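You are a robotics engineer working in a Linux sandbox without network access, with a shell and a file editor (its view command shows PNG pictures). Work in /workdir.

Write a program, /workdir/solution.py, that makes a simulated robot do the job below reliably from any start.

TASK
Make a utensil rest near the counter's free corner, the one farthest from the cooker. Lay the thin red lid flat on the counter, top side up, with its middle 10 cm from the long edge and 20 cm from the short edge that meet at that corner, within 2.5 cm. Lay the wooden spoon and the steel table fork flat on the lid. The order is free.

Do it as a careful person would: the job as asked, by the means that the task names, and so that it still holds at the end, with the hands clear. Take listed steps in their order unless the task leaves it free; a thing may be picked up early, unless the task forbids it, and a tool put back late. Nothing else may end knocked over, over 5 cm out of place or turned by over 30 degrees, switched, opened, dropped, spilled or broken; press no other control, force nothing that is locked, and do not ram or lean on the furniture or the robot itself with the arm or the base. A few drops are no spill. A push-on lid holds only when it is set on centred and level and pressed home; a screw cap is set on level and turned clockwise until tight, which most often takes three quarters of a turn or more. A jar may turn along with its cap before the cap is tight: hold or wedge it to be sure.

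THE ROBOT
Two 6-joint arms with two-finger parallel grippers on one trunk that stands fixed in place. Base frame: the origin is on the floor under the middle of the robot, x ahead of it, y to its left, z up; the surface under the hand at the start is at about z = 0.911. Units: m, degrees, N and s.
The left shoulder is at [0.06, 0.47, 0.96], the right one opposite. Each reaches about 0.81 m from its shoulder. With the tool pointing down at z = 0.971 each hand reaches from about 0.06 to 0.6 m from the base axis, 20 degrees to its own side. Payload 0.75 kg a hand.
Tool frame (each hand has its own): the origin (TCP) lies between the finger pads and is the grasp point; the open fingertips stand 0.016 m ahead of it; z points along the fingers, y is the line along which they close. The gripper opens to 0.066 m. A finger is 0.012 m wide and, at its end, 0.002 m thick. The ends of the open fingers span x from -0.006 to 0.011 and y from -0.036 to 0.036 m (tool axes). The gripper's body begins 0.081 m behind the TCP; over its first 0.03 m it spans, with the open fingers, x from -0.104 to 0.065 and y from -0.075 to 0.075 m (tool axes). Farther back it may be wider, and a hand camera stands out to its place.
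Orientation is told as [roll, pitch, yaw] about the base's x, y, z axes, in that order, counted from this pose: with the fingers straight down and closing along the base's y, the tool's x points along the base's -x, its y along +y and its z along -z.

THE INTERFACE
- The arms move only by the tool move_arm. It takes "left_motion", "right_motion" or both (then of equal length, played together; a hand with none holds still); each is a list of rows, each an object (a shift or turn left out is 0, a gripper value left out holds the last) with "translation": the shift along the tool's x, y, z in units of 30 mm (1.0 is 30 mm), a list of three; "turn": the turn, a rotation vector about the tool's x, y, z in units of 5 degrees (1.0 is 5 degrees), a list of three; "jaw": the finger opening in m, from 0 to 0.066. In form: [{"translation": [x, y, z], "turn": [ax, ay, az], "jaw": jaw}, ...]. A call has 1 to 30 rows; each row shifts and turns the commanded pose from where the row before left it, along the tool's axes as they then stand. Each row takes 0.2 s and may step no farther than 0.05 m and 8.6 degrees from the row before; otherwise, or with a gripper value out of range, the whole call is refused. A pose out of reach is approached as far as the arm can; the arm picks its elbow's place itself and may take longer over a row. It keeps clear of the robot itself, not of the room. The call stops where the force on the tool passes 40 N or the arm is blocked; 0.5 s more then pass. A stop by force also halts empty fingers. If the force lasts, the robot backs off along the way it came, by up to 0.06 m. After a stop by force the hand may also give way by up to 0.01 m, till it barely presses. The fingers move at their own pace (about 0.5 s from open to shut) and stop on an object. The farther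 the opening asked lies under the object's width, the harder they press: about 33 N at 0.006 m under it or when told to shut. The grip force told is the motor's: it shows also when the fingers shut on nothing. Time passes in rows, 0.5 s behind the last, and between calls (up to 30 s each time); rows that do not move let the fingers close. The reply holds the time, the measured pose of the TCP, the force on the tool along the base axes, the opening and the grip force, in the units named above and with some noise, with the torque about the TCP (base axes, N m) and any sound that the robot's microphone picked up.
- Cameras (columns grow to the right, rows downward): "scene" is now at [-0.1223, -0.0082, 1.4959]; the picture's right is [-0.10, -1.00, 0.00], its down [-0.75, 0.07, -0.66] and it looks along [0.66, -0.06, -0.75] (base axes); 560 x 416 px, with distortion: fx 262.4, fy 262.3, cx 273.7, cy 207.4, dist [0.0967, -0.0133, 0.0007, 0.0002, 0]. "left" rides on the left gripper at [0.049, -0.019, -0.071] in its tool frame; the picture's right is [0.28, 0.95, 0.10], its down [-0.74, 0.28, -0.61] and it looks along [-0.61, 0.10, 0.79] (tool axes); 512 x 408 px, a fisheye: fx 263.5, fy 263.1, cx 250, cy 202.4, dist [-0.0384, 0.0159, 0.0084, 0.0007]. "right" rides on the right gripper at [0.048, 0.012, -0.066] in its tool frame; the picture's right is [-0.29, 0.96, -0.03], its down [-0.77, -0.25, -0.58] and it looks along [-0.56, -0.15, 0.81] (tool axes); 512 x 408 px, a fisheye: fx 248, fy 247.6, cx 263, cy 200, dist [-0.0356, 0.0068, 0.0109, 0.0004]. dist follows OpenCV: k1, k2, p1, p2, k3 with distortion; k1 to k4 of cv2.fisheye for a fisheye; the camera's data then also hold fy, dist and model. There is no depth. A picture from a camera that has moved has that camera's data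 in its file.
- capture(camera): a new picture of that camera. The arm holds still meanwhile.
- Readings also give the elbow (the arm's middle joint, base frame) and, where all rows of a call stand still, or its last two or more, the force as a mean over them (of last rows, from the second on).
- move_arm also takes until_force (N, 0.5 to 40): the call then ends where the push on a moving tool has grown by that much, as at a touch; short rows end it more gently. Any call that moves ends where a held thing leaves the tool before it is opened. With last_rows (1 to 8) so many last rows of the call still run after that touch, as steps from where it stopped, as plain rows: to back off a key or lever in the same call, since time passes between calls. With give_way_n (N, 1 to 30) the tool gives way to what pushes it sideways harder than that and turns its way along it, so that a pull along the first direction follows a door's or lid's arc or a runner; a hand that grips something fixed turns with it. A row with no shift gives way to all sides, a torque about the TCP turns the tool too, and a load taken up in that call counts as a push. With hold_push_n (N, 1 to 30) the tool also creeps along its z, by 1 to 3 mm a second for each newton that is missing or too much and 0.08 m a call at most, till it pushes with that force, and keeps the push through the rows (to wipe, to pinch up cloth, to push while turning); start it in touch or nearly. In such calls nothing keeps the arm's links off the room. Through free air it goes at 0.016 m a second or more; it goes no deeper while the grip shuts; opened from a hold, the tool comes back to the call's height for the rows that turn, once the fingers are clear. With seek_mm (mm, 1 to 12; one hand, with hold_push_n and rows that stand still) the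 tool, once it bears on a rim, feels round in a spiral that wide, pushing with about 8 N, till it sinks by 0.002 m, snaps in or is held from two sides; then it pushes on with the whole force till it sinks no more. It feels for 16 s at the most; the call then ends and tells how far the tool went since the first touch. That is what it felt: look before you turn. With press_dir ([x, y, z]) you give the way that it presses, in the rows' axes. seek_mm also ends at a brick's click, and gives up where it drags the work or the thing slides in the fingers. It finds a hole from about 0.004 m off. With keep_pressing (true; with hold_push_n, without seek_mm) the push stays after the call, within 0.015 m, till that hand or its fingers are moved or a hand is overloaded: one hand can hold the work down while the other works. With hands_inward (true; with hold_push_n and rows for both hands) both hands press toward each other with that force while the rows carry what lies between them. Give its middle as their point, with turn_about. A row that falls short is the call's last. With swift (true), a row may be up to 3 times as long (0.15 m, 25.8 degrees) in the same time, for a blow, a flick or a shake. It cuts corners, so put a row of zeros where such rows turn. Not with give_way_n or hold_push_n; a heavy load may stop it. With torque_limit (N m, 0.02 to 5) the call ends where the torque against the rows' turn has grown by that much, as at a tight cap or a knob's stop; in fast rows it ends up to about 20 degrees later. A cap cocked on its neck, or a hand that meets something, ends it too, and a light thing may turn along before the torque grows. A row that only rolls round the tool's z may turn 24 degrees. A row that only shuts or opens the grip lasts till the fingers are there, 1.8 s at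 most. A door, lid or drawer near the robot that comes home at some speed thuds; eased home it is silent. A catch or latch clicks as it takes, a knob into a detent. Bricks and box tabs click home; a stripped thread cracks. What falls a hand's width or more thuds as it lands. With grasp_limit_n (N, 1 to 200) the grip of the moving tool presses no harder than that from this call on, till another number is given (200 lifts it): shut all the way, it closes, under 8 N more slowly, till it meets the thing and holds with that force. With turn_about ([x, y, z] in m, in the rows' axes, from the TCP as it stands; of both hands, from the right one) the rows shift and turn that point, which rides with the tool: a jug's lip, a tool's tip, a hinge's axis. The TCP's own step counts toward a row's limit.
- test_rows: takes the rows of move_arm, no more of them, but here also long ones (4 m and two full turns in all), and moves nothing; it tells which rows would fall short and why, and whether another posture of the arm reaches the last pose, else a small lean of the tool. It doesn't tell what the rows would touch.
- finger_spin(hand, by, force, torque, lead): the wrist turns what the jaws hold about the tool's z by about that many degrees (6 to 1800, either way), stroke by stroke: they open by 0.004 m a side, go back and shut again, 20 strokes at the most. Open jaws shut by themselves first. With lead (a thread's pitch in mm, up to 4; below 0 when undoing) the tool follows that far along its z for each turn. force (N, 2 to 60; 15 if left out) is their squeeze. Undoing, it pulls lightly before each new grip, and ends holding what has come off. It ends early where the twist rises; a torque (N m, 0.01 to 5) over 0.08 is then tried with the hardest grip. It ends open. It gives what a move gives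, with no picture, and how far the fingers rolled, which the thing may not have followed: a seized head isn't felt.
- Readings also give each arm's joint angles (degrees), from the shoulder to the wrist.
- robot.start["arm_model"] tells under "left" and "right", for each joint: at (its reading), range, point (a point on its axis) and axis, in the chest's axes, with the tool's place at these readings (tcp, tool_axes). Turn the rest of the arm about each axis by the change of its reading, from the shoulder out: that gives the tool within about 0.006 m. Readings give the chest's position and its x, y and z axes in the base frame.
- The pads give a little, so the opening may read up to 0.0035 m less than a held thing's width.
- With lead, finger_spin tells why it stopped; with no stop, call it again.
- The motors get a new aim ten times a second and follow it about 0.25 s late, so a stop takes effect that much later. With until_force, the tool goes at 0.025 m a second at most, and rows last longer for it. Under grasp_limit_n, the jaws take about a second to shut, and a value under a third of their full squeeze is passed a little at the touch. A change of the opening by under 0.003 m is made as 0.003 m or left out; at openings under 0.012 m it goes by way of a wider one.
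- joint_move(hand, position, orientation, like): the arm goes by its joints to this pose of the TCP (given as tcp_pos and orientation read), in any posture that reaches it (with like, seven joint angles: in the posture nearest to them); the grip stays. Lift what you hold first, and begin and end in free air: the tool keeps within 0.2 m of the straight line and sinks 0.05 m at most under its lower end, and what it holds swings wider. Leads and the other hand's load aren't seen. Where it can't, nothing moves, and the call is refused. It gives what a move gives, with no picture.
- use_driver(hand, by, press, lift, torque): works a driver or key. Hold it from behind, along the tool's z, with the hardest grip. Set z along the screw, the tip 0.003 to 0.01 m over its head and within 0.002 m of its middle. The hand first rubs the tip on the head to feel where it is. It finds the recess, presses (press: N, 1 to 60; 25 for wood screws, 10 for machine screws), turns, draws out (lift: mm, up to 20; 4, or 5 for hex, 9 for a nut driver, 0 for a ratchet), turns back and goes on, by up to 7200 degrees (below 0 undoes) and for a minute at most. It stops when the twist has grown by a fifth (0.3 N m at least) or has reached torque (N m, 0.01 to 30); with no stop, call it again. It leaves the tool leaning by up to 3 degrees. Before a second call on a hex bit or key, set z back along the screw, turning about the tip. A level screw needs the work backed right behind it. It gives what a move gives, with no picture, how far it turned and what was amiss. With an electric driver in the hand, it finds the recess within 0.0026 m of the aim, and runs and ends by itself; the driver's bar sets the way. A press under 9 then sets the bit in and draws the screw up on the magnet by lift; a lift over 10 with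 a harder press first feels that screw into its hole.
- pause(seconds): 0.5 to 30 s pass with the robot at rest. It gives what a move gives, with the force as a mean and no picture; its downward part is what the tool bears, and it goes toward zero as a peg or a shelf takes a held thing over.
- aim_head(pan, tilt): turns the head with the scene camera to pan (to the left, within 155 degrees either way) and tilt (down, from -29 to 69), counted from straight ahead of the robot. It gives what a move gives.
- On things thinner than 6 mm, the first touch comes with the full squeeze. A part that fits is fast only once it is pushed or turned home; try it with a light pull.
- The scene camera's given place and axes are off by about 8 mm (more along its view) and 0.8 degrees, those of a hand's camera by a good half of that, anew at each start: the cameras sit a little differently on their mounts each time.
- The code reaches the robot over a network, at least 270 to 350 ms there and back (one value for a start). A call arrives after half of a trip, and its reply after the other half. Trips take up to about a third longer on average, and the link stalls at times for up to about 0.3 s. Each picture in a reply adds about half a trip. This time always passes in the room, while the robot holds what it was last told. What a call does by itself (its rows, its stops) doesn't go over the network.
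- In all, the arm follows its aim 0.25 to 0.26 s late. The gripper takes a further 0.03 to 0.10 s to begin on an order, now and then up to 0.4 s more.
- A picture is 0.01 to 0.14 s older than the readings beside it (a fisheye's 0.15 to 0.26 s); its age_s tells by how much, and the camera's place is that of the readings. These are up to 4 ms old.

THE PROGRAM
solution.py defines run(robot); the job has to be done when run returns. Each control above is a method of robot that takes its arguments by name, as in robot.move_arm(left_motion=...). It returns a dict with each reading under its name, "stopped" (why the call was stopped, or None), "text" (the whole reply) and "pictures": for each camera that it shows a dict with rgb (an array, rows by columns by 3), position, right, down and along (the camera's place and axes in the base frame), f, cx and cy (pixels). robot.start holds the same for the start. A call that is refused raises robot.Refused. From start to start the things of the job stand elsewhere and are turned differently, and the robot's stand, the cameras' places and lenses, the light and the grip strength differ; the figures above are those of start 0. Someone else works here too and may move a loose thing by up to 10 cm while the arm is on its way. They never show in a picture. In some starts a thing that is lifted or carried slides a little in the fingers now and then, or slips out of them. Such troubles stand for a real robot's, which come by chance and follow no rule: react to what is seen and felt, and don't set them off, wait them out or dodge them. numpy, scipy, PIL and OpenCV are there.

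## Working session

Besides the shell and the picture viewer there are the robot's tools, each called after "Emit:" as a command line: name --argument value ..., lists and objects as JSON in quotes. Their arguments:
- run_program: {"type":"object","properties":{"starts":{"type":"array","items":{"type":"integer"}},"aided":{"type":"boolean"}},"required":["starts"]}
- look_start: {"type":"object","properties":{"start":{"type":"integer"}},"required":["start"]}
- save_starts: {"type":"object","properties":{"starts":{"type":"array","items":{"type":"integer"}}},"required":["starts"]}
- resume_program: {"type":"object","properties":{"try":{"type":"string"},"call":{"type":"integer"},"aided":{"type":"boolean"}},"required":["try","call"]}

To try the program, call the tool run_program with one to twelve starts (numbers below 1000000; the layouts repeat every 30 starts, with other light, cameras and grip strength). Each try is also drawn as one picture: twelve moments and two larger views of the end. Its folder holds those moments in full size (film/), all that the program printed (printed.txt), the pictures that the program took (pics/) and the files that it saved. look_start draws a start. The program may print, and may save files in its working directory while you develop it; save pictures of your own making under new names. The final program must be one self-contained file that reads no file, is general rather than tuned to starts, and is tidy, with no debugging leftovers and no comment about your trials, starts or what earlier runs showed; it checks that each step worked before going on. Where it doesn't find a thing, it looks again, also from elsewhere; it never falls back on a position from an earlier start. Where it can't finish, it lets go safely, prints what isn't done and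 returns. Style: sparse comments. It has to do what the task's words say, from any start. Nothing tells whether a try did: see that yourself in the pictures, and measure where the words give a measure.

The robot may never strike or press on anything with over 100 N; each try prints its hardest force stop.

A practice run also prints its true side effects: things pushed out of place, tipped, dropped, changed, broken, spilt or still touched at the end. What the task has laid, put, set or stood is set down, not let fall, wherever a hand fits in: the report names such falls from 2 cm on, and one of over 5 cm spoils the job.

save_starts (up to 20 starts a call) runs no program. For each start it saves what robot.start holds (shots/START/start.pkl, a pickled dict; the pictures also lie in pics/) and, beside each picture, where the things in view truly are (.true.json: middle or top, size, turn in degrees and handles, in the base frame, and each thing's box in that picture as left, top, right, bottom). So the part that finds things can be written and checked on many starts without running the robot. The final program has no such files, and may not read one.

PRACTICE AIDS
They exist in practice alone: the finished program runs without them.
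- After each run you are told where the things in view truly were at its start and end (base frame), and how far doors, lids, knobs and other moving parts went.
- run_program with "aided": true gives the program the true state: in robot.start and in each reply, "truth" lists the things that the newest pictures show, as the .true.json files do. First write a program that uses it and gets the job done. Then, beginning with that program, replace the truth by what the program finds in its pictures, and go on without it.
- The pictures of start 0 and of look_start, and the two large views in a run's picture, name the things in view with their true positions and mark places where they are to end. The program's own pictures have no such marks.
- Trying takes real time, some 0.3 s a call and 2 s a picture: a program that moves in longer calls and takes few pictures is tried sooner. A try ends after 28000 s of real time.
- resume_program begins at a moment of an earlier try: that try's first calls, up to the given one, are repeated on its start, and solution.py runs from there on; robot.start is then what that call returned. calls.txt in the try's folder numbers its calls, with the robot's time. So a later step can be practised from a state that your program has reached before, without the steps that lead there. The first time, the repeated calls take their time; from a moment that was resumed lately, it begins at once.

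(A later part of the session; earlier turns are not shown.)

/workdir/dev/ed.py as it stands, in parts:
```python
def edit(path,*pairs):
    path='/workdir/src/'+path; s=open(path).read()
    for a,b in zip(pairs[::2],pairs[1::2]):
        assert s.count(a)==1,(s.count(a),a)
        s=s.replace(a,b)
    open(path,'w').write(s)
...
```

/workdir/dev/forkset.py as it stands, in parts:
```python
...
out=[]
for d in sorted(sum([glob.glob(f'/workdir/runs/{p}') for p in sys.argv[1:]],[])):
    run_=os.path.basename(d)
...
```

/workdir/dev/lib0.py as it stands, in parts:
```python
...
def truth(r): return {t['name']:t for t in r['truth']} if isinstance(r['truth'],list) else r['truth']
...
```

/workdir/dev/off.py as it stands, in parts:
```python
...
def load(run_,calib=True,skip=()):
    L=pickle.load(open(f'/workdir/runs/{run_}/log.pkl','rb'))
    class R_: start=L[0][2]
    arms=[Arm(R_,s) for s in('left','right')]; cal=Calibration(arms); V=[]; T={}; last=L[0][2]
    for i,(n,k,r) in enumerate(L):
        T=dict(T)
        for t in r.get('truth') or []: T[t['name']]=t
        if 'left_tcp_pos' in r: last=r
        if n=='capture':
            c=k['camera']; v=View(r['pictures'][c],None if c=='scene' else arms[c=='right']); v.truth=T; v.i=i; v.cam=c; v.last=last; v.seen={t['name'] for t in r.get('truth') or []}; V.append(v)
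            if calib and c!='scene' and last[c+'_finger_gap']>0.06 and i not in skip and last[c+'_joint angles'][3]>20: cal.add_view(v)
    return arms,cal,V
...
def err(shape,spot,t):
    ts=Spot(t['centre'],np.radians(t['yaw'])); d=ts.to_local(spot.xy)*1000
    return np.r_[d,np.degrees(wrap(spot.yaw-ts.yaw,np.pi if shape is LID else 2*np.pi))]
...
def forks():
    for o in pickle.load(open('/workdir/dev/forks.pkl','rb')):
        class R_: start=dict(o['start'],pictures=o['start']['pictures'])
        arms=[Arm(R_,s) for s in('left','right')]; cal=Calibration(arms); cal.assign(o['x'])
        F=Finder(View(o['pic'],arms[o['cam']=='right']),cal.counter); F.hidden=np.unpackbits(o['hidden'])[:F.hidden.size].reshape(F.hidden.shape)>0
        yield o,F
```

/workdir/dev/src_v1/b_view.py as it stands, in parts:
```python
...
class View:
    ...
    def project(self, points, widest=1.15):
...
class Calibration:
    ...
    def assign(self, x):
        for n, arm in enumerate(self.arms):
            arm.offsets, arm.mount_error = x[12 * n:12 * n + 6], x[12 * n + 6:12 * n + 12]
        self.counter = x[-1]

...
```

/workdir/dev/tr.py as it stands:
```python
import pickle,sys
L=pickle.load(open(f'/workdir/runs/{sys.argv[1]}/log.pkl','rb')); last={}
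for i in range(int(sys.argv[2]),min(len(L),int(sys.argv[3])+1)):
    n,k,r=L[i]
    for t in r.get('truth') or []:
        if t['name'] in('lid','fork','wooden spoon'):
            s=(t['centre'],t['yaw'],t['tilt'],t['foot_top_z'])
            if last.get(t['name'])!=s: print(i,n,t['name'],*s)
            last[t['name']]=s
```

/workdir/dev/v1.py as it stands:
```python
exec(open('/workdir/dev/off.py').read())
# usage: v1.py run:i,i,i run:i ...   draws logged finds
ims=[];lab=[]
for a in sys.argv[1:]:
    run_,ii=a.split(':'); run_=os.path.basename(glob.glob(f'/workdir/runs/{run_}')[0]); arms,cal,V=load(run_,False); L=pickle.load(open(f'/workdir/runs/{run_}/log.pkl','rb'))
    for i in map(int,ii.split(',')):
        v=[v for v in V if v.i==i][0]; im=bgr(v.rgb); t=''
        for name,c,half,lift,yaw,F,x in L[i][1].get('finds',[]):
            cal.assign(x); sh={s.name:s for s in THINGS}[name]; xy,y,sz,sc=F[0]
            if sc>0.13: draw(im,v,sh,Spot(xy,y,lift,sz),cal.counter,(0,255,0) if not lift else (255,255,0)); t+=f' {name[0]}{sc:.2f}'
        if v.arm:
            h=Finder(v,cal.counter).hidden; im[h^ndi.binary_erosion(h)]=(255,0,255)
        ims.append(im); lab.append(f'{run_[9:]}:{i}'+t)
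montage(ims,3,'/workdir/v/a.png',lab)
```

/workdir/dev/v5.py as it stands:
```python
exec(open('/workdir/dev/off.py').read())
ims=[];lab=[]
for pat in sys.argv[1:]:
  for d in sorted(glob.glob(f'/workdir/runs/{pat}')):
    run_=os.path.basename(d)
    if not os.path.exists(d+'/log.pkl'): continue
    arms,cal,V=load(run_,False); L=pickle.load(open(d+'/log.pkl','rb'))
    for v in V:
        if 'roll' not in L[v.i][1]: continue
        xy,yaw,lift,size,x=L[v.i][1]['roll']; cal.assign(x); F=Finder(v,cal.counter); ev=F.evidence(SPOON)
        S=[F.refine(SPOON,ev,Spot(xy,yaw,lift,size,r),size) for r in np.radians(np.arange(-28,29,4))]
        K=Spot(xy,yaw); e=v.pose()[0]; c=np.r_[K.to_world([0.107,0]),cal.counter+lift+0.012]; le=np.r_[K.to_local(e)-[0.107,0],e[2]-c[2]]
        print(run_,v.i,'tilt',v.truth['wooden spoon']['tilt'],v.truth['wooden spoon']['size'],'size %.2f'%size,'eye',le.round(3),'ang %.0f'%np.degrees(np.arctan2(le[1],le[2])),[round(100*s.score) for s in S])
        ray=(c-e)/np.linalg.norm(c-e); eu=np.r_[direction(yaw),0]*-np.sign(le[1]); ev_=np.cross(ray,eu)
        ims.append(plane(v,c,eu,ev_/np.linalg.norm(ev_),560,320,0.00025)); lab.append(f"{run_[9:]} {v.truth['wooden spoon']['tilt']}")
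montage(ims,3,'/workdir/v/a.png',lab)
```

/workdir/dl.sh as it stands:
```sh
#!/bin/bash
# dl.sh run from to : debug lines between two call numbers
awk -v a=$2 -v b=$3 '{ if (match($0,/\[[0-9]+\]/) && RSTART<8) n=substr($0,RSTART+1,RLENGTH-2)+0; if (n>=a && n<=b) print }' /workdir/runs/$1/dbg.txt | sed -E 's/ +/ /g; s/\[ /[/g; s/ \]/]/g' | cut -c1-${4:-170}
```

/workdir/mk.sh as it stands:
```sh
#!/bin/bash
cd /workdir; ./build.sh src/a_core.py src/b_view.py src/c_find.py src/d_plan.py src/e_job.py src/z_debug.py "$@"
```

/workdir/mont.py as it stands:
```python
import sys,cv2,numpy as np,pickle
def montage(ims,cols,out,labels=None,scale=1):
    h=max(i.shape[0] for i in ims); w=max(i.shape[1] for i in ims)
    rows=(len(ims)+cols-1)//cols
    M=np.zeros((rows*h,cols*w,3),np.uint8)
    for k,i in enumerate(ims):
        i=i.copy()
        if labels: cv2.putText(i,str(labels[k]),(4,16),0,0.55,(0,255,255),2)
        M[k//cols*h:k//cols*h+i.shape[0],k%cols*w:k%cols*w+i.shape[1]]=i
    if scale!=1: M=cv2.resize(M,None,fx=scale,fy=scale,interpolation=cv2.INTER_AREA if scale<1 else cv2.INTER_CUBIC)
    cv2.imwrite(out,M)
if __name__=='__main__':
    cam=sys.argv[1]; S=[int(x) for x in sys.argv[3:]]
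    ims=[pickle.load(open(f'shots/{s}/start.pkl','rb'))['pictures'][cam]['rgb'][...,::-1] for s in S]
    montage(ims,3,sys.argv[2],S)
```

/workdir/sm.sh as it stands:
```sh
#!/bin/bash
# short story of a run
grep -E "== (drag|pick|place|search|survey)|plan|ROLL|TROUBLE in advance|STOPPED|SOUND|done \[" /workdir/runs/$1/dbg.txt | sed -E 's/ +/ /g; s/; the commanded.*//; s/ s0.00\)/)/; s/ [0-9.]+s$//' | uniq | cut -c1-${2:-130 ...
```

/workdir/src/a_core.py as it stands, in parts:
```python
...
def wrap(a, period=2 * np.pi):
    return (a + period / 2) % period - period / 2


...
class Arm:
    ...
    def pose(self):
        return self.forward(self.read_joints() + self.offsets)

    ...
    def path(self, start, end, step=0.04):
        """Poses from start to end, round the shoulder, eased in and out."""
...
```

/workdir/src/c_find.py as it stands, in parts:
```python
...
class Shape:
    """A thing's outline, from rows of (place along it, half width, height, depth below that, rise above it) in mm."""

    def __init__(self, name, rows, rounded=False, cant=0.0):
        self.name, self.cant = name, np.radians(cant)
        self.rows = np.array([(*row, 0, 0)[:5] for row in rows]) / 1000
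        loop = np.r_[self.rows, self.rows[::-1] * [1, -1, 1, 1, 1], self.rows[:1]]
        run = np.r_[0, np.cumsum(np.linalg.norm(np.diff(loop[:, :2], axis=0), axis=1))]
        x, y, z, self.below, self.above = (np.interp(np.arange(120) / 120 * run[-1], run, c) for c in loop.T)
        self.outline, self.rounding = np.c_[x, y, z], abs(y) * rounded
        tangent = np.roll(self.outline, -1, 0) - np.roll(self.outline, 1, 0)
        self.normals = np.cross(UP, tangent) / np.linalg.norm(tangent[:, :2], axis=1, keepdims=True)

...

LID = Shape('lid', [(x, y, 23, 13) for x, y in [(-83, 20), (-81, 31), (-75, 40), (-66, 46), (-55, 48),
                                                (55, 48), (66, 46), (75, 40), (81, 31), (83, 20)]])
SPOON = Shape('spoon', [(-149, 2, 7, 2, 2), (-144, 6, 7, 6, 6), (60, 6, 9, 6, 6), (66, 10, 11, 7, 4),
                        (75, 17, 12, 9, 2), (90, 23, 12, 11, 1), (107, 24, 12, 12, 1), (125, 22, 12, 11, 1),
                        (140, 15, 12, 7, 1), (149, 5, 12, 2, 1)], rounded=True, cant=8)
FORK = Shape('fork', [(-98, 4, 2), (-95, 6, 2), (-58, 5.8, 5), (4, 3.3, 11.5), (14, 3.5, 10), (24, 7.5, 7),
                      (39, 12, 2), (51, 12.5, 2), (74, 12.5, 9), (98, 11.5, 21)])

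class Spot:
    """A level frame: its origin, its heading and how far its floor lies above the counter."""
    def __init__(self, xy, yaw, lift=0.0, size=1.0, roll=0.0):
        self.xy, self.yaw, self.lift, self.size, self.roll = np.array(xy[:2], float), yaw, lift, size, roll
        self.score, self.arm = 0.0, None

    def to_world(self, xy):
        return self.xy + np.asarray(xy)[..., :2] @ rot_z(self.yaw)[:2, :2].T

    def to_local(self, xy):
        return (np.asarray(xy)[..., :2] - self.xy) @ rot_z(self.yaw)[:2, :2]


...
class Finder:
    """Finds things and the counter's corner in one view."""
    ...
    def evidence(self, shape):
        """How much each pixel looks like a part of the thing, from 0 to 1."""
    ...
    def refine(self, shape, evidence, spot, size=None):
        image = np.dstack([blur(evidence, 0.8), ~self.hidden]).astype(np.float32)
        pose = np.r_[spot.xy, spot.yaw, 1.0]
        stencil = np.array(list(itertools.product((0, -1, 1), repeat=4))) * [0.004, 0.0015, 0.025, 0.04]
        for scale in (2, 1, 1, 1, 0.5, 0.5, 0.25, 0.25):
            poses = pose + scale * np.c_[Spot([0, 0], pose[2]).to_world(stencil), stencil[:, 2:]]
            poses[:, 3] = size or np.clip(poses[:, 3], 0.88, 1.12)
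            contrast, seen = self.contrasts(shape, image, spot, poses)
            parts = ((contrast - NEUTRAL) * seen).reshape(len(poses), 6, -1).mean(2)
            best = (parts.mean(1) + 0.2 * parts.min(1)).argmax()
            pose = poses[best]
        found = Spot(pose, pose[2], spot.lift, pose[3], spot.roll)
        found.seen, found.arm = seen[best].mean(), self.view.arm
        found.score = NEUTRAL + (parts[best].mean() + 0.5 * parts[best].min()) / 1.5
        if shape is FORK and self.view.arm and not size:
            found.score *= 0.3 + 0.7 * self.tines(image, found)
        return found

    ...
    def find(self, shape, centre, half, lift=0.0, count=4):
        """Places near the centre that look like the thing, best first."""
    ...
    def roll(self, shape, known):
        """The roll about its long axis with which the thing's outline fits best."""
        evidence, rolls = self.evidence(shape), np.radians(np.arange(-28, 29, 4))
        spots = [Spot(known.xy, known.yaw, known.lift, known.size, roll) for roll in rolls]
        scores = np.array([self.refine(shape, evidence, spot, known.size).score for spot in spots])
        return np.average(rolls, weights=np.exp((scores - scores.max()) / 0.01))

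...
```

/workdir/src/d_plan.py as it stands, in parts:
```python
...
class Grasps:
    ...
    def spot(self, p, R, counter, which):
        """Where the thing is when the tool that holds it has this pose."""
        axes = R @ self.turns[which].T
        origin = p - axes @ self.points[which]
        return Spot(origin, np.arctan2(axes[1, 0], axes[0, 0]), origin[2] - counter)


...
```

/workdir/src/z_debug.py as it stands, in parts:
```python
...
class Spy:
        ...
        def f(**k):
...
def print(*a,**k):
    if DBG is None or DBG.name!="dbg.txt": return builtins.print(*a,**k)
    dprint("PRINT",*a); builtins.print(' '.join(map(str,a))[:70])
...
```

```bash
cd /workdir && ./sm.sh 024_start128 | tail -22; python3 dev/tr.py 024_start128 140 222 | grep spoon | cut -c1-200; python3 dev/tr.py 024_start135 137 175 | grep spoon
```

```text
[143] == drag left spoon 
 plan spoon [] 1 lay spoon:l 1.2 [-23 24°] -> (0.437,0.097,-89° l0.0275)
 plan spoon [] 1 lay spoon:l 0.6 [-2 18°] -> (0.437,0.097,-89° l0.0275)
[151] == pick left spoon 
[158] == place left spoon 
 [169] ROLL -14.2 err [-1. 4.] 1° tilt 14 z [0.925, 0.952]
 done ['lid'] lid at [0.2056 0.1071] spoon [ 24. -20.] -180°
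 plan spoon [] 1 lay spoon:l 0.8 [-3 24°] -> (0.436,0.098,-90° l0.0275)
[169] == pick left spoon 
[176] == place left spoon 
 [186] ROLL -13.7 err [-1. 3.] 2° tilt 14 z [0.925, 0.952]
 done ['lid'] lid at [0.2056 0.0962] spoon [ 30. -20.] 178°
 plan spoon [] 1 lay spoon:l 0.5 [-2 18°] -> (0.425,0.098,-90° l0.0275)
[186] == pick left spoon 
[193] == place left spoon 
 [203] ROLL -15.3 err [-3. 4.] 1° tilt 14 z [0.925, 0.952]
 done ['lid'] lid at [0.2034 0.0872] spoon [ 33. -15.] -179°
 plan spoon [] 1 lay spoon:l 0.3 [-2 12°] -> (0.416,0.099,-90° l0.0275)
[203] == pick left spoon 
[210] == place left spoon 
 [220] ROLL -2.4 err [-9. 4.] 1° tilt 1 z [0.93, 0.947]
 done ['lid', 'spoon'] lid at [0.2041 0.0876] spoon [ 37. -16.] -180°
140 move_arm wooden spoon [0.601, -0.029, 0.912] -49.0 13 [0.899, 0.926]
146 move_arm wooden spoon [0.601, -0.03, 0.912] -49.0 14 [0.899, 0.926]
147 move_arm wooden spoon [0.602, -0.03, 0.912] -49.0 14 [0.899, 0.926]
148 move_arm wooden spoon [0.535, 0.099, 0.913] -50.0 20 [0.896, 0.929]
149 joint_move wooden spoon [0.533, 0.1, 0.912] -50.0 13 [0.899, 0.926]
157 move_arm wooden spoon [0.534, 0.101, 0.912] -51.0 13 [0.899, 0.925]
158 joint_move wooden spoon [0.534, 0.101, 0.928] -51.0 13 [0.915, 0.941]
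159 move_arm wooden spoon [0.434, 0.088, 0.949] -90.0 10 [0.933, 0.965]
160 capture wooden spoon [0.433, 0.088, 0.949] -90.0 10 [0.933, 0.965]
161 move_arm wooden spoon [0.432, 0.086, 0.945] -90.0 10 [0.929, 0.961]
162 move_arm wooden spoon [0.431, 0.086, 0.938] -90.0 9 [0.927, 0.95]
163 move_arm wooden spoon [0.431, 0.085, 0.938] -90.0 9 [0.927, 0.95]
164 move_arm wooden spoon [0.435, 0.085, 0.938] -91.0 16 [0.924, 0.953]
165 move_arm wooden spoon [0.434, 0.086, 0.938] -91.0 14 [0.925, 0.952]
173 move_arm wooden spoon [0.438, 0.085, 0.939] -91.0 22 [0.922, 0.955]
174 move_arm wooden spoon [0.441, 0.086, 0.938] -92.0 27 [0.92, 0.956]
175 move_arm wooden spoon [0.436, 0.086, 0.938] -91.0 23 [0.921, 0.955]
176 joint_move wooden spoon [0.436, 0.087, 0.954] -91.0 23 [0.936, 0.972]
177 move_arm wooden spoon [0.433, 0.093, 0.952] -91.0 11 [0.938, 0.966]
178 capture wooden spoon [0.433, 0.093, 0.953] -91.0 11 [0.938, 0.967]
179 move_arm wooden spoon [0.418, 0.093, 0.948] -91.0 11 [0.934, 0.962]
180 move_arm wooden spoon [0.418, 0.092, 0.939] -91.0 11 [0.926, 0.951]
181 move_arm wooden spoon [0.424, 0.092, 0.938] -93.0 15 [0.924, 0.952]
182 move_arm wooden spoon [0.424, 0.092, 0.938] -93.0 14 [0.925, 0.952]
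190 move_arm wooden spoon [0.426, 0.092, 0.939] -93.0 17 [0.924, 0.953]
191 move_arm wooden spoon [0.427, 0.093, 0.939] -91.0 27 [0.92, 0.957]
192 move_arm wooden spoon [0.425, 0.093, 0.938] -92.0 25 [0.92, 0.955]
193 joint_move wooden spoon [0.426, 0.092, 0.956] -92.0 25 [0.938, 0.973]
194 move_arm wooden spoon [0.422, 0.094, 0.953] -90.0 12 [0.933, 0.973]
195 capture wooden spoon [0.422, 0.094, 0.953] -90.0 12 [0.934, 0.973]
196 move_arm wooden spoon [0.41, 0.093, 0.949] -90.0 12 [0.93, 0.969]
197 move_arm wooden spoon [0.41, 0.093, 0.941] -90.0 11 [0.925, 0.957]
198 move_arm wooden spoon [0.41, 0.093, 0.938] -90.0 14 [0.925, 0.952]
199 move_arm wooden spoon [0.41, 0.094, 0.938] -90.0 14 [0.925, 0.952]
208 move_arm wooden spoon [0.411, 0.093, 0.938] -90.0 15 [0.924, 0.953]
209 move_arm wooden spoon [0.412, 0.093, 0.938] -91.0 11 [0.926, 0.951]
210 joint_move wooden spoon [0.412, 0.093, 0.955] -91.0 12 [0.942, 0.969]
211 move_arm wooden spoon [0.413, 0.092, 0.952] -91.0 1 [0.943, 0.961]
213 move_arm wooden spoon [0.411, 0.093, 0.948] -91.0 1 [0.939, 0.957]
214 move_arm wooden spoon [0.412, 0.092, 0.938] -91.0 1 [0.93, 0.947]
215 move_arm wooden spoon [0.412, 0.091, 0.938] -91.0 1 [0.93, 0.947]
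137 capture wooden spoon [0.54, -0.024, 0.915] -14.0 13 [0.902, 0.928]
144 move_arm wooden spoon [0.539, -0.027, 0.915] -15.0 11 [0.903, 0.928]
145 joint_move wooden spoon [0.539, -0.025, 0.928] -15.0 11 [0.916, 0.941]
146 move_arm wooden spoon [0.434, 0.255, 0.976] -92.0 13 [0.96, 0.993]
148 move_arm wooden spoon [0.432, 0.257, 0.952] -92.0 12 [0.936, 0.968]
149 move_arm wooden spoon [0.432, 0.256, 0.942] -92.0 11 [0.928, 0.956]
150 move_arm wooden spoon [0.43, 0.256, 0.941] -91.0 14 [0.927, 0.955]
161 move_arm wooden spoon [0.432, 0.256, 0.941] -91.0 12 [0.928, 0.954]
162 joint_move wooden spoon [0.432, 0.257, 0.96] -91.0 12 [0.947, 0.973]
163 move_arm wooden spoon [0.43, 0.263, 0.978] -89.0 1 [0.969, 0.986]
165 move_arm wooden spoon [0.43, 0.263, 0.956] -89.0 1 [0.948, 0.965]
166 move_arm wooden spoon [0.43, 0.263, 0.944] -89.0 1 [0.936, 0.953]
167 move_arm wooden spoon [0.43, 0.262, 0.941] -89.0 2 [0.932, 0.95]
```

```bash
cd /workdir && python3 dev/v5.py '024_start1[23]*'
```

```text
024_start121 134 tilt 1 [0.299, 0.048, 0.016] size 0.99 eye [0.005 0.144 0.125] ang 49 [23, 26, 28, 29, 31, 33, 37, 41, 41, 38, 36, 35, 34, 33, 25]
024_start128 169 tilt 14 [0.299, 0.048, 0.016] size 0.92 eye [-0.008 -0.172  0.1  ] ang -60 [42, 44, 49, 52, 52, 48, 46, 41, 38, 36, 34, 33, 33, 31, 31]
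024_start128 186 tilt 14 [0.299, 0.048, 0.016] size 0.92 eye [ 0.018 -0.157  0.114] ang -54 [36, 37, 40, 43, 43, 40, 37, 33, 31, 31, 30, 30, 29, 29, 28]
024_start128 203 tilt 14 [0.299, 0.048, 0.016] size 0.94 eye [ 0.009 -0.156  0.119] ang -53 [35, 36, 40, 42, 41, 37, 34, 33, 31, 29, 28, 27, 27, 26, 26]
024_start128 220 tilt 1 [0.299, 0.048, 0.016] size 0.99 eye [ 0.013 -0.155  0.116] ang -53 [35, 35, 35, 35, 36, 39, 42, 42, 39, 35, 32, 31, 27, 26, 25]
024_start135 155 tilt 14 [0.299, 0.048, 0.016] size 0.93 eye [ 0.016 -0.14   0.129] ang -47 [32, 32, 35, 39, 40, 37, 33, 31, 29, 28, 27, 26, 25, 25, 25]
024_start135 172 tilt 2 [0.299, 0.048, 0.016] size 0.99 eye [ 0.013 -0.141  0.13 ] ang -47 [29, 30, 30, 31, 31, 34, 37, 38, 36, 33, 31, 30, 28, 28, 24]
```

```bash
cd /workdir && cat > dev/t21.py <<'EOF'
exec(open('/workdir/dev/off.py').read())
for pat in sys.argv[1:]:
  for d in sorted(glob.glob(f'/workdir/runs/{pat}')):
    run_=os.path.basename(d)
    if not os.path.exists(d+'/log.pkl'): continue
    arms,cal,V=load(run_,False); L=pickle.load(open(d+'/log.pkl','rb'))
    for v in V:
        if 'roll' not in L[v.i][1]: continue
        xy,yaw,lift,size,x=L[v.i][1]['roll']; cal.assign(x); F=Finder(v,cal.counter)
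        K=Spot(xy,yaw); e=v.pose()[0]; c=np.r_[K.to_world([0.107,0]),cal.counter+lift+0.012]; le=np.r_[K.to_local(e)-[0.107,0],e[2]-c[2]]
        print(run_,v.i,'lift',lift,'tilt',v.truth.get('wooden spoon',{}).get('tilt'),'size %.2f'%size,'ang %.0f'%np.degrees(np.arctan2(le[1],le[2])),[round(np.degrees(F.roll(SPOON,Spot(xy,yaw,lift,s))),1) for s in (size,None,1.0,0.96,1.04)])
EOF
python3 dev/t21.py '023*' '024*' | sed 's/np.float64//g'; python3 dev/v5.py '024_start141' >/dev/null
```

```text
023_start91 150 lift 0.0275 tilt 15 size 1.01 ang 48 [(-13.2), (-19.8), (-14.4), (-19.6), (-10.1)]
023_start94 219 lift 0.0275 tilt 1 size 0.98 ang -48 [(1.1), (12.2), (-0.6), (3.7), (-3.7)]
023_start99 171 lift 0.0275 tilt 1 size 0.99 ang -46 [(-1.6), (13.8), (-2.8), (2.5), (-7.1)]
024_start121 134 lift 0.0275 tilt 1 size 0.99 ang 49 [(2.2), (-3.3), (2.8), (0.3), (5.2)]
024_start128 169 lift 0.0275 tilt 14 size 0.92 ang -60 [(-14.2), (-17.0), (-18.6), (-17.1), (-19.7)]
024_start128 186 lift 0.0275 tilt 14 size 0.92 ang -54 [(-13.6), (-11.3), (-18.6), (-16.2), (-21.1)]
024_start128 203 lift 0.0275 tilt 14 size 0.94 ang -53 [(-15.2), (-11.3), (-19.0), (-16.4), (-20.9)]
024_start128 220 lift 0.0275 tilt 1 size 0.99 ang -53 [(-2.3), (7.2), (-3.2), (1.3), (-6.9)]
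024_start135 155 lift 0.0275 tilt 14 size 0.93 ang -47 [(-13.0), (-11.9), (-18.8), (-15.9), (-21.4)]
024_start135 172 lift 0.0275 tilt 2 size 0.99 ang -47 [(-0.4), (11.6), (-1.9), (3.9), (-6.0)]
024_start141 116 lift 0.0275 tilt 14 size 1.02 ang 50 [(-11.1), (-22.1), (-13.0), (-17.8), (-9.0)]
024_start141 132 lift 0.0275 tilt 14 size 1.06 ang 50 [(-6.9), (-21.9), (-12.9), (-17.3), (-9.1)]
024_start141 148 lift 0.0275 tilt 14 size 1.06 ang 50 [(-7.1), (-21.5), (-12.5), (-17.2), (-8.4)]
024_start141 166 lift 0.0275 tilt 14 size 1.04 ang 49 [(-8.9), (-21.8), (-12.7), (-17.3), (-8.9)]
024_start141 182 lift 0.0275 tilt 14 size 1.04 ang 50 [(-9.0), (-21.6), (-12.7), (-17.2), (-9.0)]
024_start141 198 lift 0.0275 tilt 14 size 1.03 ang 50 [(-9.8), (-21.9), (-12.8), (-17.3), (-9.0)]
024_start141 214 lift 0.0275 tilt 14 size 1.04 ang 50 [(-8.6), (-21.7), (-12.6), (-17.0), (-8.6)]
```

```bash
cd /workdir && grep -h "find spoon half 0.1" runs/02[34]*/dbg.txt | awk '{print}' | sed -E 's/ +/ /g' | grep -E "s0\.[5-9]" | sed -E 's/half.* l0/l0/; s/next \[[^]]*\]//; s/ z .*//' | awk 'NR%2==0' | head -50; cat dev/v4.py
```

```text
 [19] find spoon l0.0275 s0.74) seen 0.92 size 0.88  err [-1. 24.] 2° tilt 0
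 [132] find spoon l0.0275 s0.90) seen 1.00 size 0.90  err [ 6. -1.] -1° tilt 0
 [148] find spoon l0.0275 s0.83) seen 1.00 size 1.01  err [-1. 3.] 0° tilt 15
 [187] find spoon l0.0 s0.78) seen 0.96 size 0.98  err [-3. -6.] -0° tilt 0
 [202] find spoon l0.0 s0.81) seen 0.97 size 0.98  err [-5. -6.] -0° tilt 0
 [217] find spoon l0.0 s0.56) seen 0.78 size 1.09  err [2. 5.] -0° tilt 1
 [285] find spoon l0.0 s0.85) seen 1.00 size 0.99  err [-5. 13.] 1° tilt 0
 [119] find spoon l0.0 s0.92) seen 1.00 size 0.99  err [ 5. -6.] -1° tilt 13
 [127] find spoon l0.0 s0.91) seen 1.00 size 0.99  err [-3. 1.] 0° tilt 0
 [133] find spoon l0.0 s0.84) seen 1.00 size 1.01  err [ 2. -1.] -0° tilt 0
 [154] find spoon l0.0 s0.85) seen 1.00 size 1.00  err [-0. -1.] 0° tilt 0
 [169] find spoon l0.0 s0.61) seen 0.80 size 1.09  err [ 4. 10.] 0° tilt 1
 [117] find spoon l0.0 s0.92) seen 1.00 size 1.00  err [2. 2.] -1° tilt 0
 [132] find spoon l0.0 s0.94) seen 1.00 size 1.10  err [-8. -9.] 0° tilt 1
 [112] find spoon l0.0 s0.88) seen 1.00 size 1.00  err [23. 13.] -1° tilt 0
 [133] find spoon l0.0 s0.63) seen 0.82 size 1.02  err [ 0. 18.] 1° tilt 0
 [143] find spoon l0.0 s0.82) seen 1.00 size 1.01  err [-5. 16.] 2° tilt 13
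 [151] find spoon l0.0 s0.78) seen 1.00 size 1.01  err [-8. 13.] 1° tilt 13
 [167] find spoon l0.0 s0.86) seen 1.00 size 1.01  err [ 9. 22.] 1° tilt 14
 [184] find spoon l0.0 s0.87) seen 1.00 size 1.03  err [ 5. 20.] 2° tilt 14
 [201] find spoon l0.0 s0.87) seen 1.00 size 1.04  err [ 5. 19.] 1° tilt 14
 [218] find spoon l0.0 s0.93) seen 1.00 size 1.11  err [-3. 19.] 1° tilt 1
 [19] find spoon l0.0 s0.91) seen 1.00 size 1.01  err [25. 20.] 2° tilt 0
 [55] find spoon l0.0 s0.89) seen 1.00 size 1.01  err [ 2. -9.] -1° tilt 0
 [63] find spoon l0.0 s0.89) seen 1.00 size 1.01  err [ 2. -9.] -1° tilt 0
 [79] find spoon l0.0 s0.77) seen 0.94 size 1.01  err [ 5. -8.] -1° tilt 13
 [153] find spoon l0.0 s0.72) seen 0.88 size 1.02  err [21. 22.] -1° tilt 14
 [170] find spoon l0.0 s0.67) seen 0.86 size 1.09  err [11. 21.] -1° tilt 2
 [30] find spoon l0.0 s0.89) seen 1.00 size 1.00  err [6. 1.] 1° tilt 0
 [91] find spoon l0.0 s0.80) seen 1.00 size 1.02  err [-0. 5.] 0° tilt 0
 [114] find spoon l0.0 s0.70) seen 1.00 size 1.12  err [-14. -10.] 0° tilt 14
 [130] find spoon l0.0 s0.71) seen 1.00 size 1.12  err [-13. -10.] 0° tilt 14
 [146] find spoon l0.0 s0.71) seen 1.00 size 1.12  err [-13. -10.] 0° tilt 14
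 [164] find spoon l0.0 s0.72) seen 1.00 size 1.12  err [-13. -10.] 0° tilt 14
 [180] find spoon l0.0 s0.71) seen 1.00 size 1.12  err [-13. -10.] 0° tilt 14
 [196] find spoon l0.0 s0.71) seen 1.00 size 1.12  err [-14. -11.] 0° tilt 14
 [212] find spoon l0.0 s0.70) seen 1.00 size 1.12  err [-14. -11.] -0° tilt 14
exec(open('/workdir/dev/off.py').read())
# usage: v4.py shape run:i,i ...   picture and evidence
ims=[];lab=[]; sh={s.name:s for s in THINGS}[sys.argv[1]]
for a in sys.argv[2:]:
    run_,ii=a.split(':'); arms,cal,V=load(run_,False); L=pickle.load(open(f'/workdir/runs/{run_}/log.pkl','rb'))
    for i in map(int,ii.split(',')):
        v=[v for v in V if v.i==i][0]; cal.assign(L[i][1]['cal']); f=Finder(v,cal.counter)
        ims+=[bgr(v.rgb)[:300],bgr(np.dstack([f.evidence(sh)*255]*2+[f.hidden*160]))[:300]]; lab+=[f'{run_}:{i}','']
montage(ims,4 if len(ims)>6 else 2,'/workdir/v/a.png',lab)
```

```bash
cd /workdir && ./dl.sh 024_start128 167 200 200 | grep -v "plan\|cal "; python3 dev/v1.py 024_start128:167,171,178,188,195,205
```

```text
 [167] find lid half 0.12 (0.419,0.063,90° l0.0 s0.57) seen 0.91 size 1.03 next [0.19, 0.15] err [-10. 5.] 1° tilt 0 z [0.914, 0.931]
 [167] find spoon half 0.12 (0.456,0.077,-90° l0.0 s0.86) seen 1.00 size 1.01 next [0.46, 0.17] err [9. 22.] 1° tilt 14 z [0.925, 0.952]
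 [167] find spoon half 0.12 (0.438,0.087,-90° l0.0275 s0.86) seen 1.00 size 0.92 next [0.19, 0.1] err [-1. 4.] 1° tilt 14 z [0.925, 0.952]
[168] trace t=473 left [0.3333 -0.0071 0.9801] err [-0.4 1.3 -0.7] [0. 0.3 -0.2] F [-7.8, 14.7, -1.9] gap 0.066 slack 26
 [169] ROLL -14.2 err [-1. 4.] 1° tilt 14 z [0.925, 0.952]
 done ['lid'] lid at [0.2056 0.1071] spoon [24. -20.] -180°
[169] == advance spoon
[169] == pick left spoon 
[170] trace t=479 left [0.4428 0.0897 0.9833] err [0.3 -0.6 -0.1] [0.2 -0.3 -0.3] F [-10.2, 6.5, -0.9] gap 0.066 slack 12
 [171] track spoon half 0.02 (0.436,0.091,-89° l0.0275 s0.55) seen 0.76 size 0.92 next [] err [-5. 2.] 2° tilt 14 z [0.925, 0.952]
[172] trace t=481 left [0.4405 0.0936 0.9643] err [0.2 -0.7 0.9] [0.3 -0.2 -0.3] F [20.0, -13.6, 1.8] gap 0.0235 slack 17
[173] trace t=483 left [0.4426 0.0941 0.9464] err [2.3 -0.2 2.] [-0. -0.7 0.1] F [8.3, -4.5, 9.0] gap 0.0238 slack 20
[174] settle t=484 left [0.4423 0.0943 0.9452] err [2. 0. 0.7] [-0.5 -0. 0.4] F [14.0, -7.6, 11.7] gap 0.0235 slack 20
[175] grip t=486 left [0.4416 0.0947 0.9443] err [1.3 0.4 -0.2] [-0.5 -0. 0.1] F [6.9, -4.0, 7.2] gap 0.0099 slack 20
[176] anchor t=488 left [0.4414 0.0954 0.9606] err [1.2 1.1 -1.8] [-0.1 0.1 0.1] F [1.8, -1.3, -7.5] gap 0.0099 slack 18
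[176] == place left spoon 
[177] trace t=490 left [0.436 0.1016 0.9587] err [-0.2 0.2 -1.2] [0.3 0.2 -0.] F [18.2, -12.3, 0.2] gap 0.0099 slack 31
 [178] track lid half 0.02 (0.403,0.063,89° l0.0 s0.41) seen 0.48 size 1.03 next [] err [-9. 0.] 0° tilt 0 z [0.914, 0.931]
[179] trace t=492 left [0.4217 0.1017 0.9551] err [0.9 0.4 -0.9] [0.2 -0. -0.2] F [16.7, -11.6, 0.7] gap 0.0099 slack 35
[180] trace t=494 left [0.4214 0.1008 0.9451] err [0.6 -0.4 1.2] [-0. -0.2 -0.2] F [2.8, -0.2, 6.9] gap 0.0099 slack 36
[180] == let_go left
[181] grip t=497 left [0.4211 0.1003 0.945] err [0.3 -0.9 1.1] [0. -0.2 -0.4] F [-3.1, 2.2, 5.7] gap 0.0258 slack 36
[182] trace t=499 left [0.4199 0.1131 1.] err [-1.8 -0.4 -1.3] [-0.1 -0. 0.2] F [0.9, -2.2, -8.2] gap 0.0258 slack 32
[182] == inspect left
[183] trace t=503 left [0.3448 0.1682 1.1168] err [-0.6 0.7 1.7] [-0.2 0. -0.1] F [0.8, -0.1, -7.4] gap 0.066 slack 28
 corner (0.311,0.268,-90° l0.0 s0.71)
 [184] find lid half 0.12 (0.408,0.063,90° l0.0 s0.59) seen 0.98 size 1.03 next [0.21, 0.15] err [-9. 5.] 1° tilt 0 z [0.914, 0.931]
 [184] find spoon half 0.12 (0.444,0.086,-91° l0.0 s0.87) seen 1.00 size 1.03 next [0.44, 0.17] err [5. 20.] 2° tilt 14 z [0.925, 0.952]
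 [184] find spoon half 0.12 (0.427,0.093,-91° l0.0275 s0.87) seen 1.00 size 0.92 next [0.44, 0.17] err [-1. 3.] 2° tilt 14 z [0.925, 0.952]
[185] trace t=507 left [0.3272 -0.0135 0.9911] err [-1.7 -0.4 -0.5] [-0. -0. 0.1] F [-10.0, 18.0, -5.6] gap 0.066 slack 8
 [186] ROLL -13.7 err [-1. 3.] 2° tilt 14 z [0.925, 0.952]
 done ['lid'] lid at [0.2056 0.0962] spoon [30. -20.] 178°
[186] == advance spoon
[186] == pick left spoon 
[187] trace t=513 left [0.432 0.0954 0.9811] err [0.5 0.1 -2.2] [0.4 -0.1 0.1] F [1.8, -2.2, 4.1] gap 0.066 slack 10
 [188] track spoon half 0.02 (0.426,0.097,-91° l0.0275 s0.59) seen 0.77 size 0.92 next [] err [-5. 2.] 2° tilt 14 z [0.925, 0.952]
[189] trace t=515 left [0.4305 0.0991 0.963] err [0.3 -0.3 -0.3] [0.2 -0.3 -0.1] F [20.5, -15.0, 2.4] gap 0.0245 slack 15
[190] trace t=517 left [0.4321 0.1004 0.9452] err [2. 1. 0.9] [-0.1 -0.5 0.1] F [3.5, -1.5, 7.4] gap 0.0245 slack 18
[191] settle t=519 left [0.431 0.101 0.9434] err [0.9 1.7 -0.9] [0.2 -0.1 0.3] F [-10.6, 9.6, 0.5] gap 0.0245 slack 18
[192] grip t=521 left [0.4305 0.1009 0.9427] err [0.4 1.6 -1.6] [0.2 0.1 0.4] F [-15.1, 11.0, -0.3] gap 0.0099 slack 18
[193] anchor t=522 left [0.4313 0.1002 0.9611] err [1.1 0.8 -1.2] [0.2 0.2 0.3] F [1.9, -1.1, -8.0] gap 0.0099 slack 15
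[193] == place left spoon 
[194] trace t=524 left [0.4253 0.1018 0.9583] err [0. 1.2 -1.4] [0.2 0.1 0.3] F [17.2, -13.3, 0.4] gap 0.0099 slack 29
 [195] track lid half 0.02 (0.396,0.064,90° l0.0 s0.43) seen 0.45 size 1.03 next [] err [-9. 1.] 1° tilt 0 z [0.914, 0.931]
[196] trace t=526 left [0.4136 0.101 0.9549] err [0.6 0.5 -0.9] [0.2 -0. -0.] F [16.3, -12.4, 0.9] gap 0.0099 slack 32
[197] trace t=528 left [0.4131 0.1007 0.946] err [0.1 0.2 2.3] [-0.1 0. 0.1] F [2.3, -1.6, 7.0] gap 0.0099 slack 33
[197] == let_go left
[198] grip t=531 left [0.4124 0.1014 0.9434] err [-0.5 0.8 -0.4] [0.1 -0.1 0.1] F [0.8, -1.0, 4.6] gap 0.0262 slack 34
[199] trace t=533 left [0.4129 0.1095 1.0022] err [-0.9 -0.3 -0.] [0.3 -0. 0.1] F [0.8, -1.0, -7.9] gap 0.0262 slack 27
[199] == inspect left
[200] trace t=537 left [0.3446 0.167 1.1156] err [-0.8 -0.5 0.6] [-0.2 0.1 -0.3] F [4.9, -3.2, -4.3] gap 0.066 slack 28
 corner (0.311,0.267,-90° l0.0 s0.71)
```

```bash
cd /workdir && cat dev/ed.py && cat > /tmp/e1.py <<'EOF'
exec(open('/workdir/dev/ed.py').read())
edit('c_find.py',
'''    def __init__(self, name, rows, rounded=False, cant=0.0):
        self.name, self.cant = name, np.radians(cant)''',
'''    def __init__(self, name, spread, rows, rounded=False, cant=0.0):
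        self.name, self.spread, self.cant = name, spread, np.radians(cant)''',
'''LID = Shape('lid', [(x, y, 23, 13) for x, y in [(-83, 20), (-81, 31), (-75, 40), (-66, 46), (-55, 48),
                                                (55, 48), (66, 46), (75, 40), (81, 31), (83, 20)]])
SPOON = Shape('spoon', [(-149, 2, 7, 2, 2), (-144, 6, 7, 6, 6), (60, 6, 9, 6, 6), (66, 10, 11, 7, 4),
                        (75, 17, 12, 9, 2), (90, 23, 12, 11, 1), (107, 24, 12, 12, 1), (125, 22, 12, 11, 1),
                        (140, 15, 12, 7, 1), (149, 5, 12, 2, 1)], rounded=True, cant=8)
FORK = Shape('fork', [(-98, 4, 2), (-95, 6, 2), (-58, 5.8, 5), (4, 3.3, 11.5), (14, 3.5, 10), (24, 7.5, 7),
                      (39, 12, 2), (51, 12.5, 2), (74, 12.5, 9), (98, 11.5, 21)])''',
'''LID = Shape('lid', 0.06, [(x, y, 23, 13) for x, y in [(-83, 20), (-81, 31), (-75, 40), (-66, 46), (-55, 48),
                                                      (55, 48), (66, 46), (75, 40), (81, 31), (83, 20)]])
SPOON = Shape('spoon', 0.03, [(-149, 2, 7, 2, 2), (-144, 6, 7, 6, 6), (60, 6, 9, 6, 6), (66, 10, 11, 7, 4),
                              (75, 17, 12, 9, 2), (90, 23, 12, 11, 1), (107, 24, 12, 12, 1), (125, 22, 12, 11, 1),
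                              (140, 15, 12, 7, 1), (149, 5, 12, 2, 1)], rounded=True, cant=8)
FORK = Shape('fork', 0.12, [(-98, 4, 2), (-95, 6, 2), (-58, 5.8, 5), (4, 3.3, 11.5), (14, 3.5, 10), (24, 7.5, 7),
                            (39, 12, 2), (51, 12.5, 2), (74, 12.5, 9), (98, 11.5, 21)])''',
"np.clip(poses[:, 3], 0.88, 1.12)", "np.clip(poses[:, 3], 1 - shape.spread, 1 + shape.spread)",
'''        spots = [Spot(known.xy, known.yaw, known.lift, known.size, roll) for roll in rolls]
        scores = np.array([self.refine(shape, evidence, spot, known.size).score for spot in spots])''',
'''        spots = [Spot(known.xy, known.yaw, known.lift, roll=roll) for roll in rolls]
        scores = np.array([self.refine(shape, evidence, spot, size=1.0).score for spot in spots])''')
EOF
python3 /tmp/e1.py
cat > dev/b5.py <<'EOF'
exec(open('/workdir/dev/off.py').read())
# all fork candidates in many hand views, with truth flag
import random
random.seed(int(sys.argv[1])); out=[]
runs=sorted(sum([glob.glob(f'/workdir/runs/{p}') for p in sys.argv[2:]],[]))
for d in runs:
    run_=os.path.basename(d)
    if not os.path.exists(d+'/log.pkl'): continue
    arms,cal,V=load(run_,False); L=pickle.load(open(d+'/log.pkl','rb')); M={a:[] for a in arms}; C=[]
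    for v in V:
        k=L[v.i][1]
        if not v.arm or v.last[v.cam+'_finger_gap']<0.05 or not (k.get('finds') or 'cal' in k) or 'fork' not in v.truth: continue
        x=k['finds'][-1][6] if k.get('finds') else k['cal']; cal.assign(x); M[v.arm].append(Finder(v,cal.counter).hidden)
        if v.pose()[0][2]>1.08 and len(M[v.arm])>2: C.append((v,x,np.mean(M[v.arm],0)>0.7))
    for v,x,h in random.sample(C,min(len(C),12 if '128' in run_ else 6)):
        cal.assign(x); F=Finder(v,cal.counter); F.hidden=h; p,R=v.pose(); c=p[:2]
        for s in F.find(FORK,c,0.16)[:4]:
            e=err(FORK,s,v.truth['fork'])
            if s.score>0.2: out.append(dict(run=run_,i=v.i,x=x,h=np.packbits(h),s=(s.xy,s.yaw,s.size,s.score),true=np.linalg.norm(e[:2])<60 and abs(wrap(e[2],180))<12,right=abs(e[2])<12))
pickle.dump(out,open(f'/workdir/dev/fp{sys.argv[1]}.pkl','wb'))
print(len(out))
for o in sorted(out,key=lambda o:-o['s'][3]):
    if not o['true'] and o['s'][3]>0.27: print(o['run'],o['i'],np.round(o['s'][0],2),round(o['s'][3],2))
EOF
(time python3 dev/b5.py 1 '024*' '023*' '020*') > /tmp/o1 2>&1 & (python3 dev/b5.py 2 '022*' '021*' > /tmp/o2 2>&1); wait; cat /tmp/o1 /tmp/o2
```

```text
def edit(path,*pairs):
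    path='/workdir/src/'+path; s=open(path).read()
    for a,b in zip(pairs[::2],pairs[1::2]):
        assert s.count(a)==1,(s.count(a),a)
        s=s.replace(a,b)
    open(path,'w').write(s)
def swap(path,first,after,new):
    path='/workdir/src/'+path; s=open(path).read(); i=s.index(first); j=s.index(after,i+1) if after else len(s)
    open(path,'w').write(s[:i]+new+s[j:])
63
024_start128 63 [ 0.32 -0.28] 0.58
024_start128 105 [ 0.3  -0.82] 0.56
024_start128 47 [ 0.32 -0.39] 0.55
024_start128 63 [ 0.31 -0.61] 0.55
024_start128 39 [ 0.32 -0.3 ] 0.54
024_start128 87 [ 0.31 -0.81] 0.53
024_start128 63 [ 0.31 -0.58] 0.53
024_start128 71 [ 0.31 -0.54] 0.53
024_start128 71 [ 0.31 -0.72] 0.52
024_start128 47 [ 0.32 -0.47] 0.51
024_start128 47 [ 0.32 -0.42] 0.51
024_start128 71 [ 0.31 -0.51] 0.49
024_start128 39 [ 0.32 -0.36] 0.48
024_start128 63 [ 0.31 -0.52] 0.47
024_start128 79 [ 0.31 -0.65] 0.47
024_start128 39 [ 0.33 -0.08] 0.47
024_start128 79 [ 0.31 -0.64] 0.45
024_start128 87 [ 0.31 -0.63] 0.45
024_start128 71 [ 0.32 -0.43] 0.44
024_start128 87 [ 0.31 -0.69] 0.43
024_start128 105 [ 0.31 -0.77] 0.43
024_start128 79 [ 0.31 -0.56] 0.39
024_start128 105 [ 0.3  -0.94] 0.37
024_start128 105 [ 0.31 -0.7 ] 0.36
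024_start128 79 [ 0.31 -0.86] 0.36
024_start128 87 [ 0.3  -0.89] 0.35
023_start91 130 [0.27 0.17] 0.33
024_start121 45 [0.26 0.27] 0.3
023_start91 15 [0.54 0.11] 0.28
024_start121 45 [0.27 0.16] 0.28

real	0m33.238s
user	0m32.530s
sys	0m0.594s
13
```

```bash
cd /workdir && cat > dev/b6.py <<'EOF'
exec(open('/workdir/dev/off.py').read())
np.set_printoptions(precision=2,suppress=True,linewidth=170)
def samp(F,img,spot,xs,ys,z=0.0):
    P=np.stack(np.meshgrid(xs,ys),-1)
    return cv2.remap(img.astype(np.float32),*F.view.project(np.dstack([spot.to_world(P),np.full(P.shape[:2],F.counter+spot.lift+z)])),cv2.INTER_LINEAR)
def feats(F,s):
    ev=F.evidence(FORK)*~F.hidden; rel=F.log-F.bare
    ends=[samp(F,ev,s,side*np.arange(0.125,0.16,0.005),np.arange(-0.012,0.0121,0.002)).max(0).mean() for side in(-1,1)]
    ground=(rel.max(2)>-0.45)|(rel[...,0]-rel[...,1]>0.3)|F.hidden
    fl=samp(F,ground,s,np.linspace(-0.09,0.09,19),np.array([-0.025,0.025])).mean(1)
    fl2=samp(F,ground,s,np.linspace(-0.09,0.02,12),np.array([-0.018,0.018])).mean(1)
    return np.r_[min(ends),max(ends),fl.min(),fl2.min()]
last=None
for o in pickle.load(open('/workdir/dev/fp1.pkl','rb'))+pickle.load(open('/workdir/dev/fp2.pkl','rb')):
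    if o['true'] or o['s'][3]<0.27: continue
    if o['run']!=last: arms,cal,V=load(o['run'],False); last=o['run']
    v=[v for v in V if v.i==o['i']][0]; cal.assign(o['x']); F=Finder(v,cal.counter); F.hidden=np.unpackbits(o['h'])[:F.hidden.size].reshape(F.hidden.shape)>0
    print(o['run'],o['i'],round(o['s'][3],2),feats(F,Spot(*o['s'][:2],0,o['s'][2])))
R=[]
for o,F in forks():
    t=o['t']; f=F.find(FORK,np.array(t['centre'][:2]),0.05,0.025*o['on'],2); e=err(FORK,f[0],t)
    if abs(e[0])<35 and abs(e[1])<22 and abs(e[2])<8: R.append(np.r_[o['on'],feats(F,f[0])])
R=np.array(R)
for on in(0,1): print(on,(R[:,0]==on).sum()); print(np.percentile(R[R[:,0]==on,1:],[0,5,50,95,100],axis=0))
EOF
python3 dev/b6.py
```

```text
023_start91 15 0.28 [0.   0.67 0.42 0.08]
023_start91 130 0.33 [1. 1. 0. 0.]
024_start121 45 0.3 [0.73 0.9  0.   0.  ]
024_start121 45 0.28 [1. 1. 0. 0.]
024_start128 79 0.47 [0.98 1.   0.   0.  ]
024_start128 79 0.45 [0.96 1.   0.   0.  ]
024_start128 79 0.39 [0.93 0.96 0.   0.  ]
024_start128 79 0.36 [0.95 0.96 0.   0.  ]
024_start128 47 0.55 [0.97 1.   0.   0.  ]
024_start128 47 0.51 [0.96 1.   0.   0.  ]
024_start128 47 0.51 [0.97 1.   0.   0.  ]
024_start128 71 0.53 [0.97 1.   0.   0.  ]
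024_start128 71 0.52 [0.95 1.   0.   0.  ]
024_start128 71 0.49 [0.94 0.98 0.   0.  ]
024_start128 71 0.44 [0.88 0.98 0.   0.  ]
024_start128 105 0.56 [0.97 0.99 0.   0.  ]
024_start128 105 0.43 [0.99 0.99 0.   0.  ]
024_start128 105 0.37 [0.93 0.96 0.   0.  ]
024_start128 105 0.36 [0.98 1.   0.   0.  ]
024_start128 39 0.54 [0.97 1.   0.   0.  ]
024_start128 39 0.48 [0.95 1.   0.   0.  ]
024_start128 39 0.47 [0.93 0.97 0.   0.  ]
024_start128 63 0.58 [0.87 0.97 0.   0.  ]
024_start128 63 0.55 [0.97 1.   0.   0.  ]
024_start128 63 0.53 [0.96 1.   0.   0.  ]
024_start128 63 0.47 [0.98 0.98 0.   0.  ]
024_start128 87 0.53 [0.96 1.   0.   0.  ]
024_start128 87 0.45 [0.98 1.   0.   0.  ]
024_start128 87 0.43 [0.97 0.99 0.   0.  ]
024_start128 87 0.35 [0.96 0.98 0.   0.  ]
0 42
[[0.   0.   0.38 0.17]
 [0.   0.01 0.54 0.32]
 [0.01 0.1  1.   1.  ]
 [0.17 0.64 1.   1.  ]
 [0.23 0.78 1.   1.  ]]
1 54
[[0.   0.   0.32 0.37]
 [0.   0.01 0.52 0.53]
 [0.01 0.1  1.   1.  ]
 [0.2  0.71 1.   1.  ]
 [0.35 0.97 1.   1.  ]]
```

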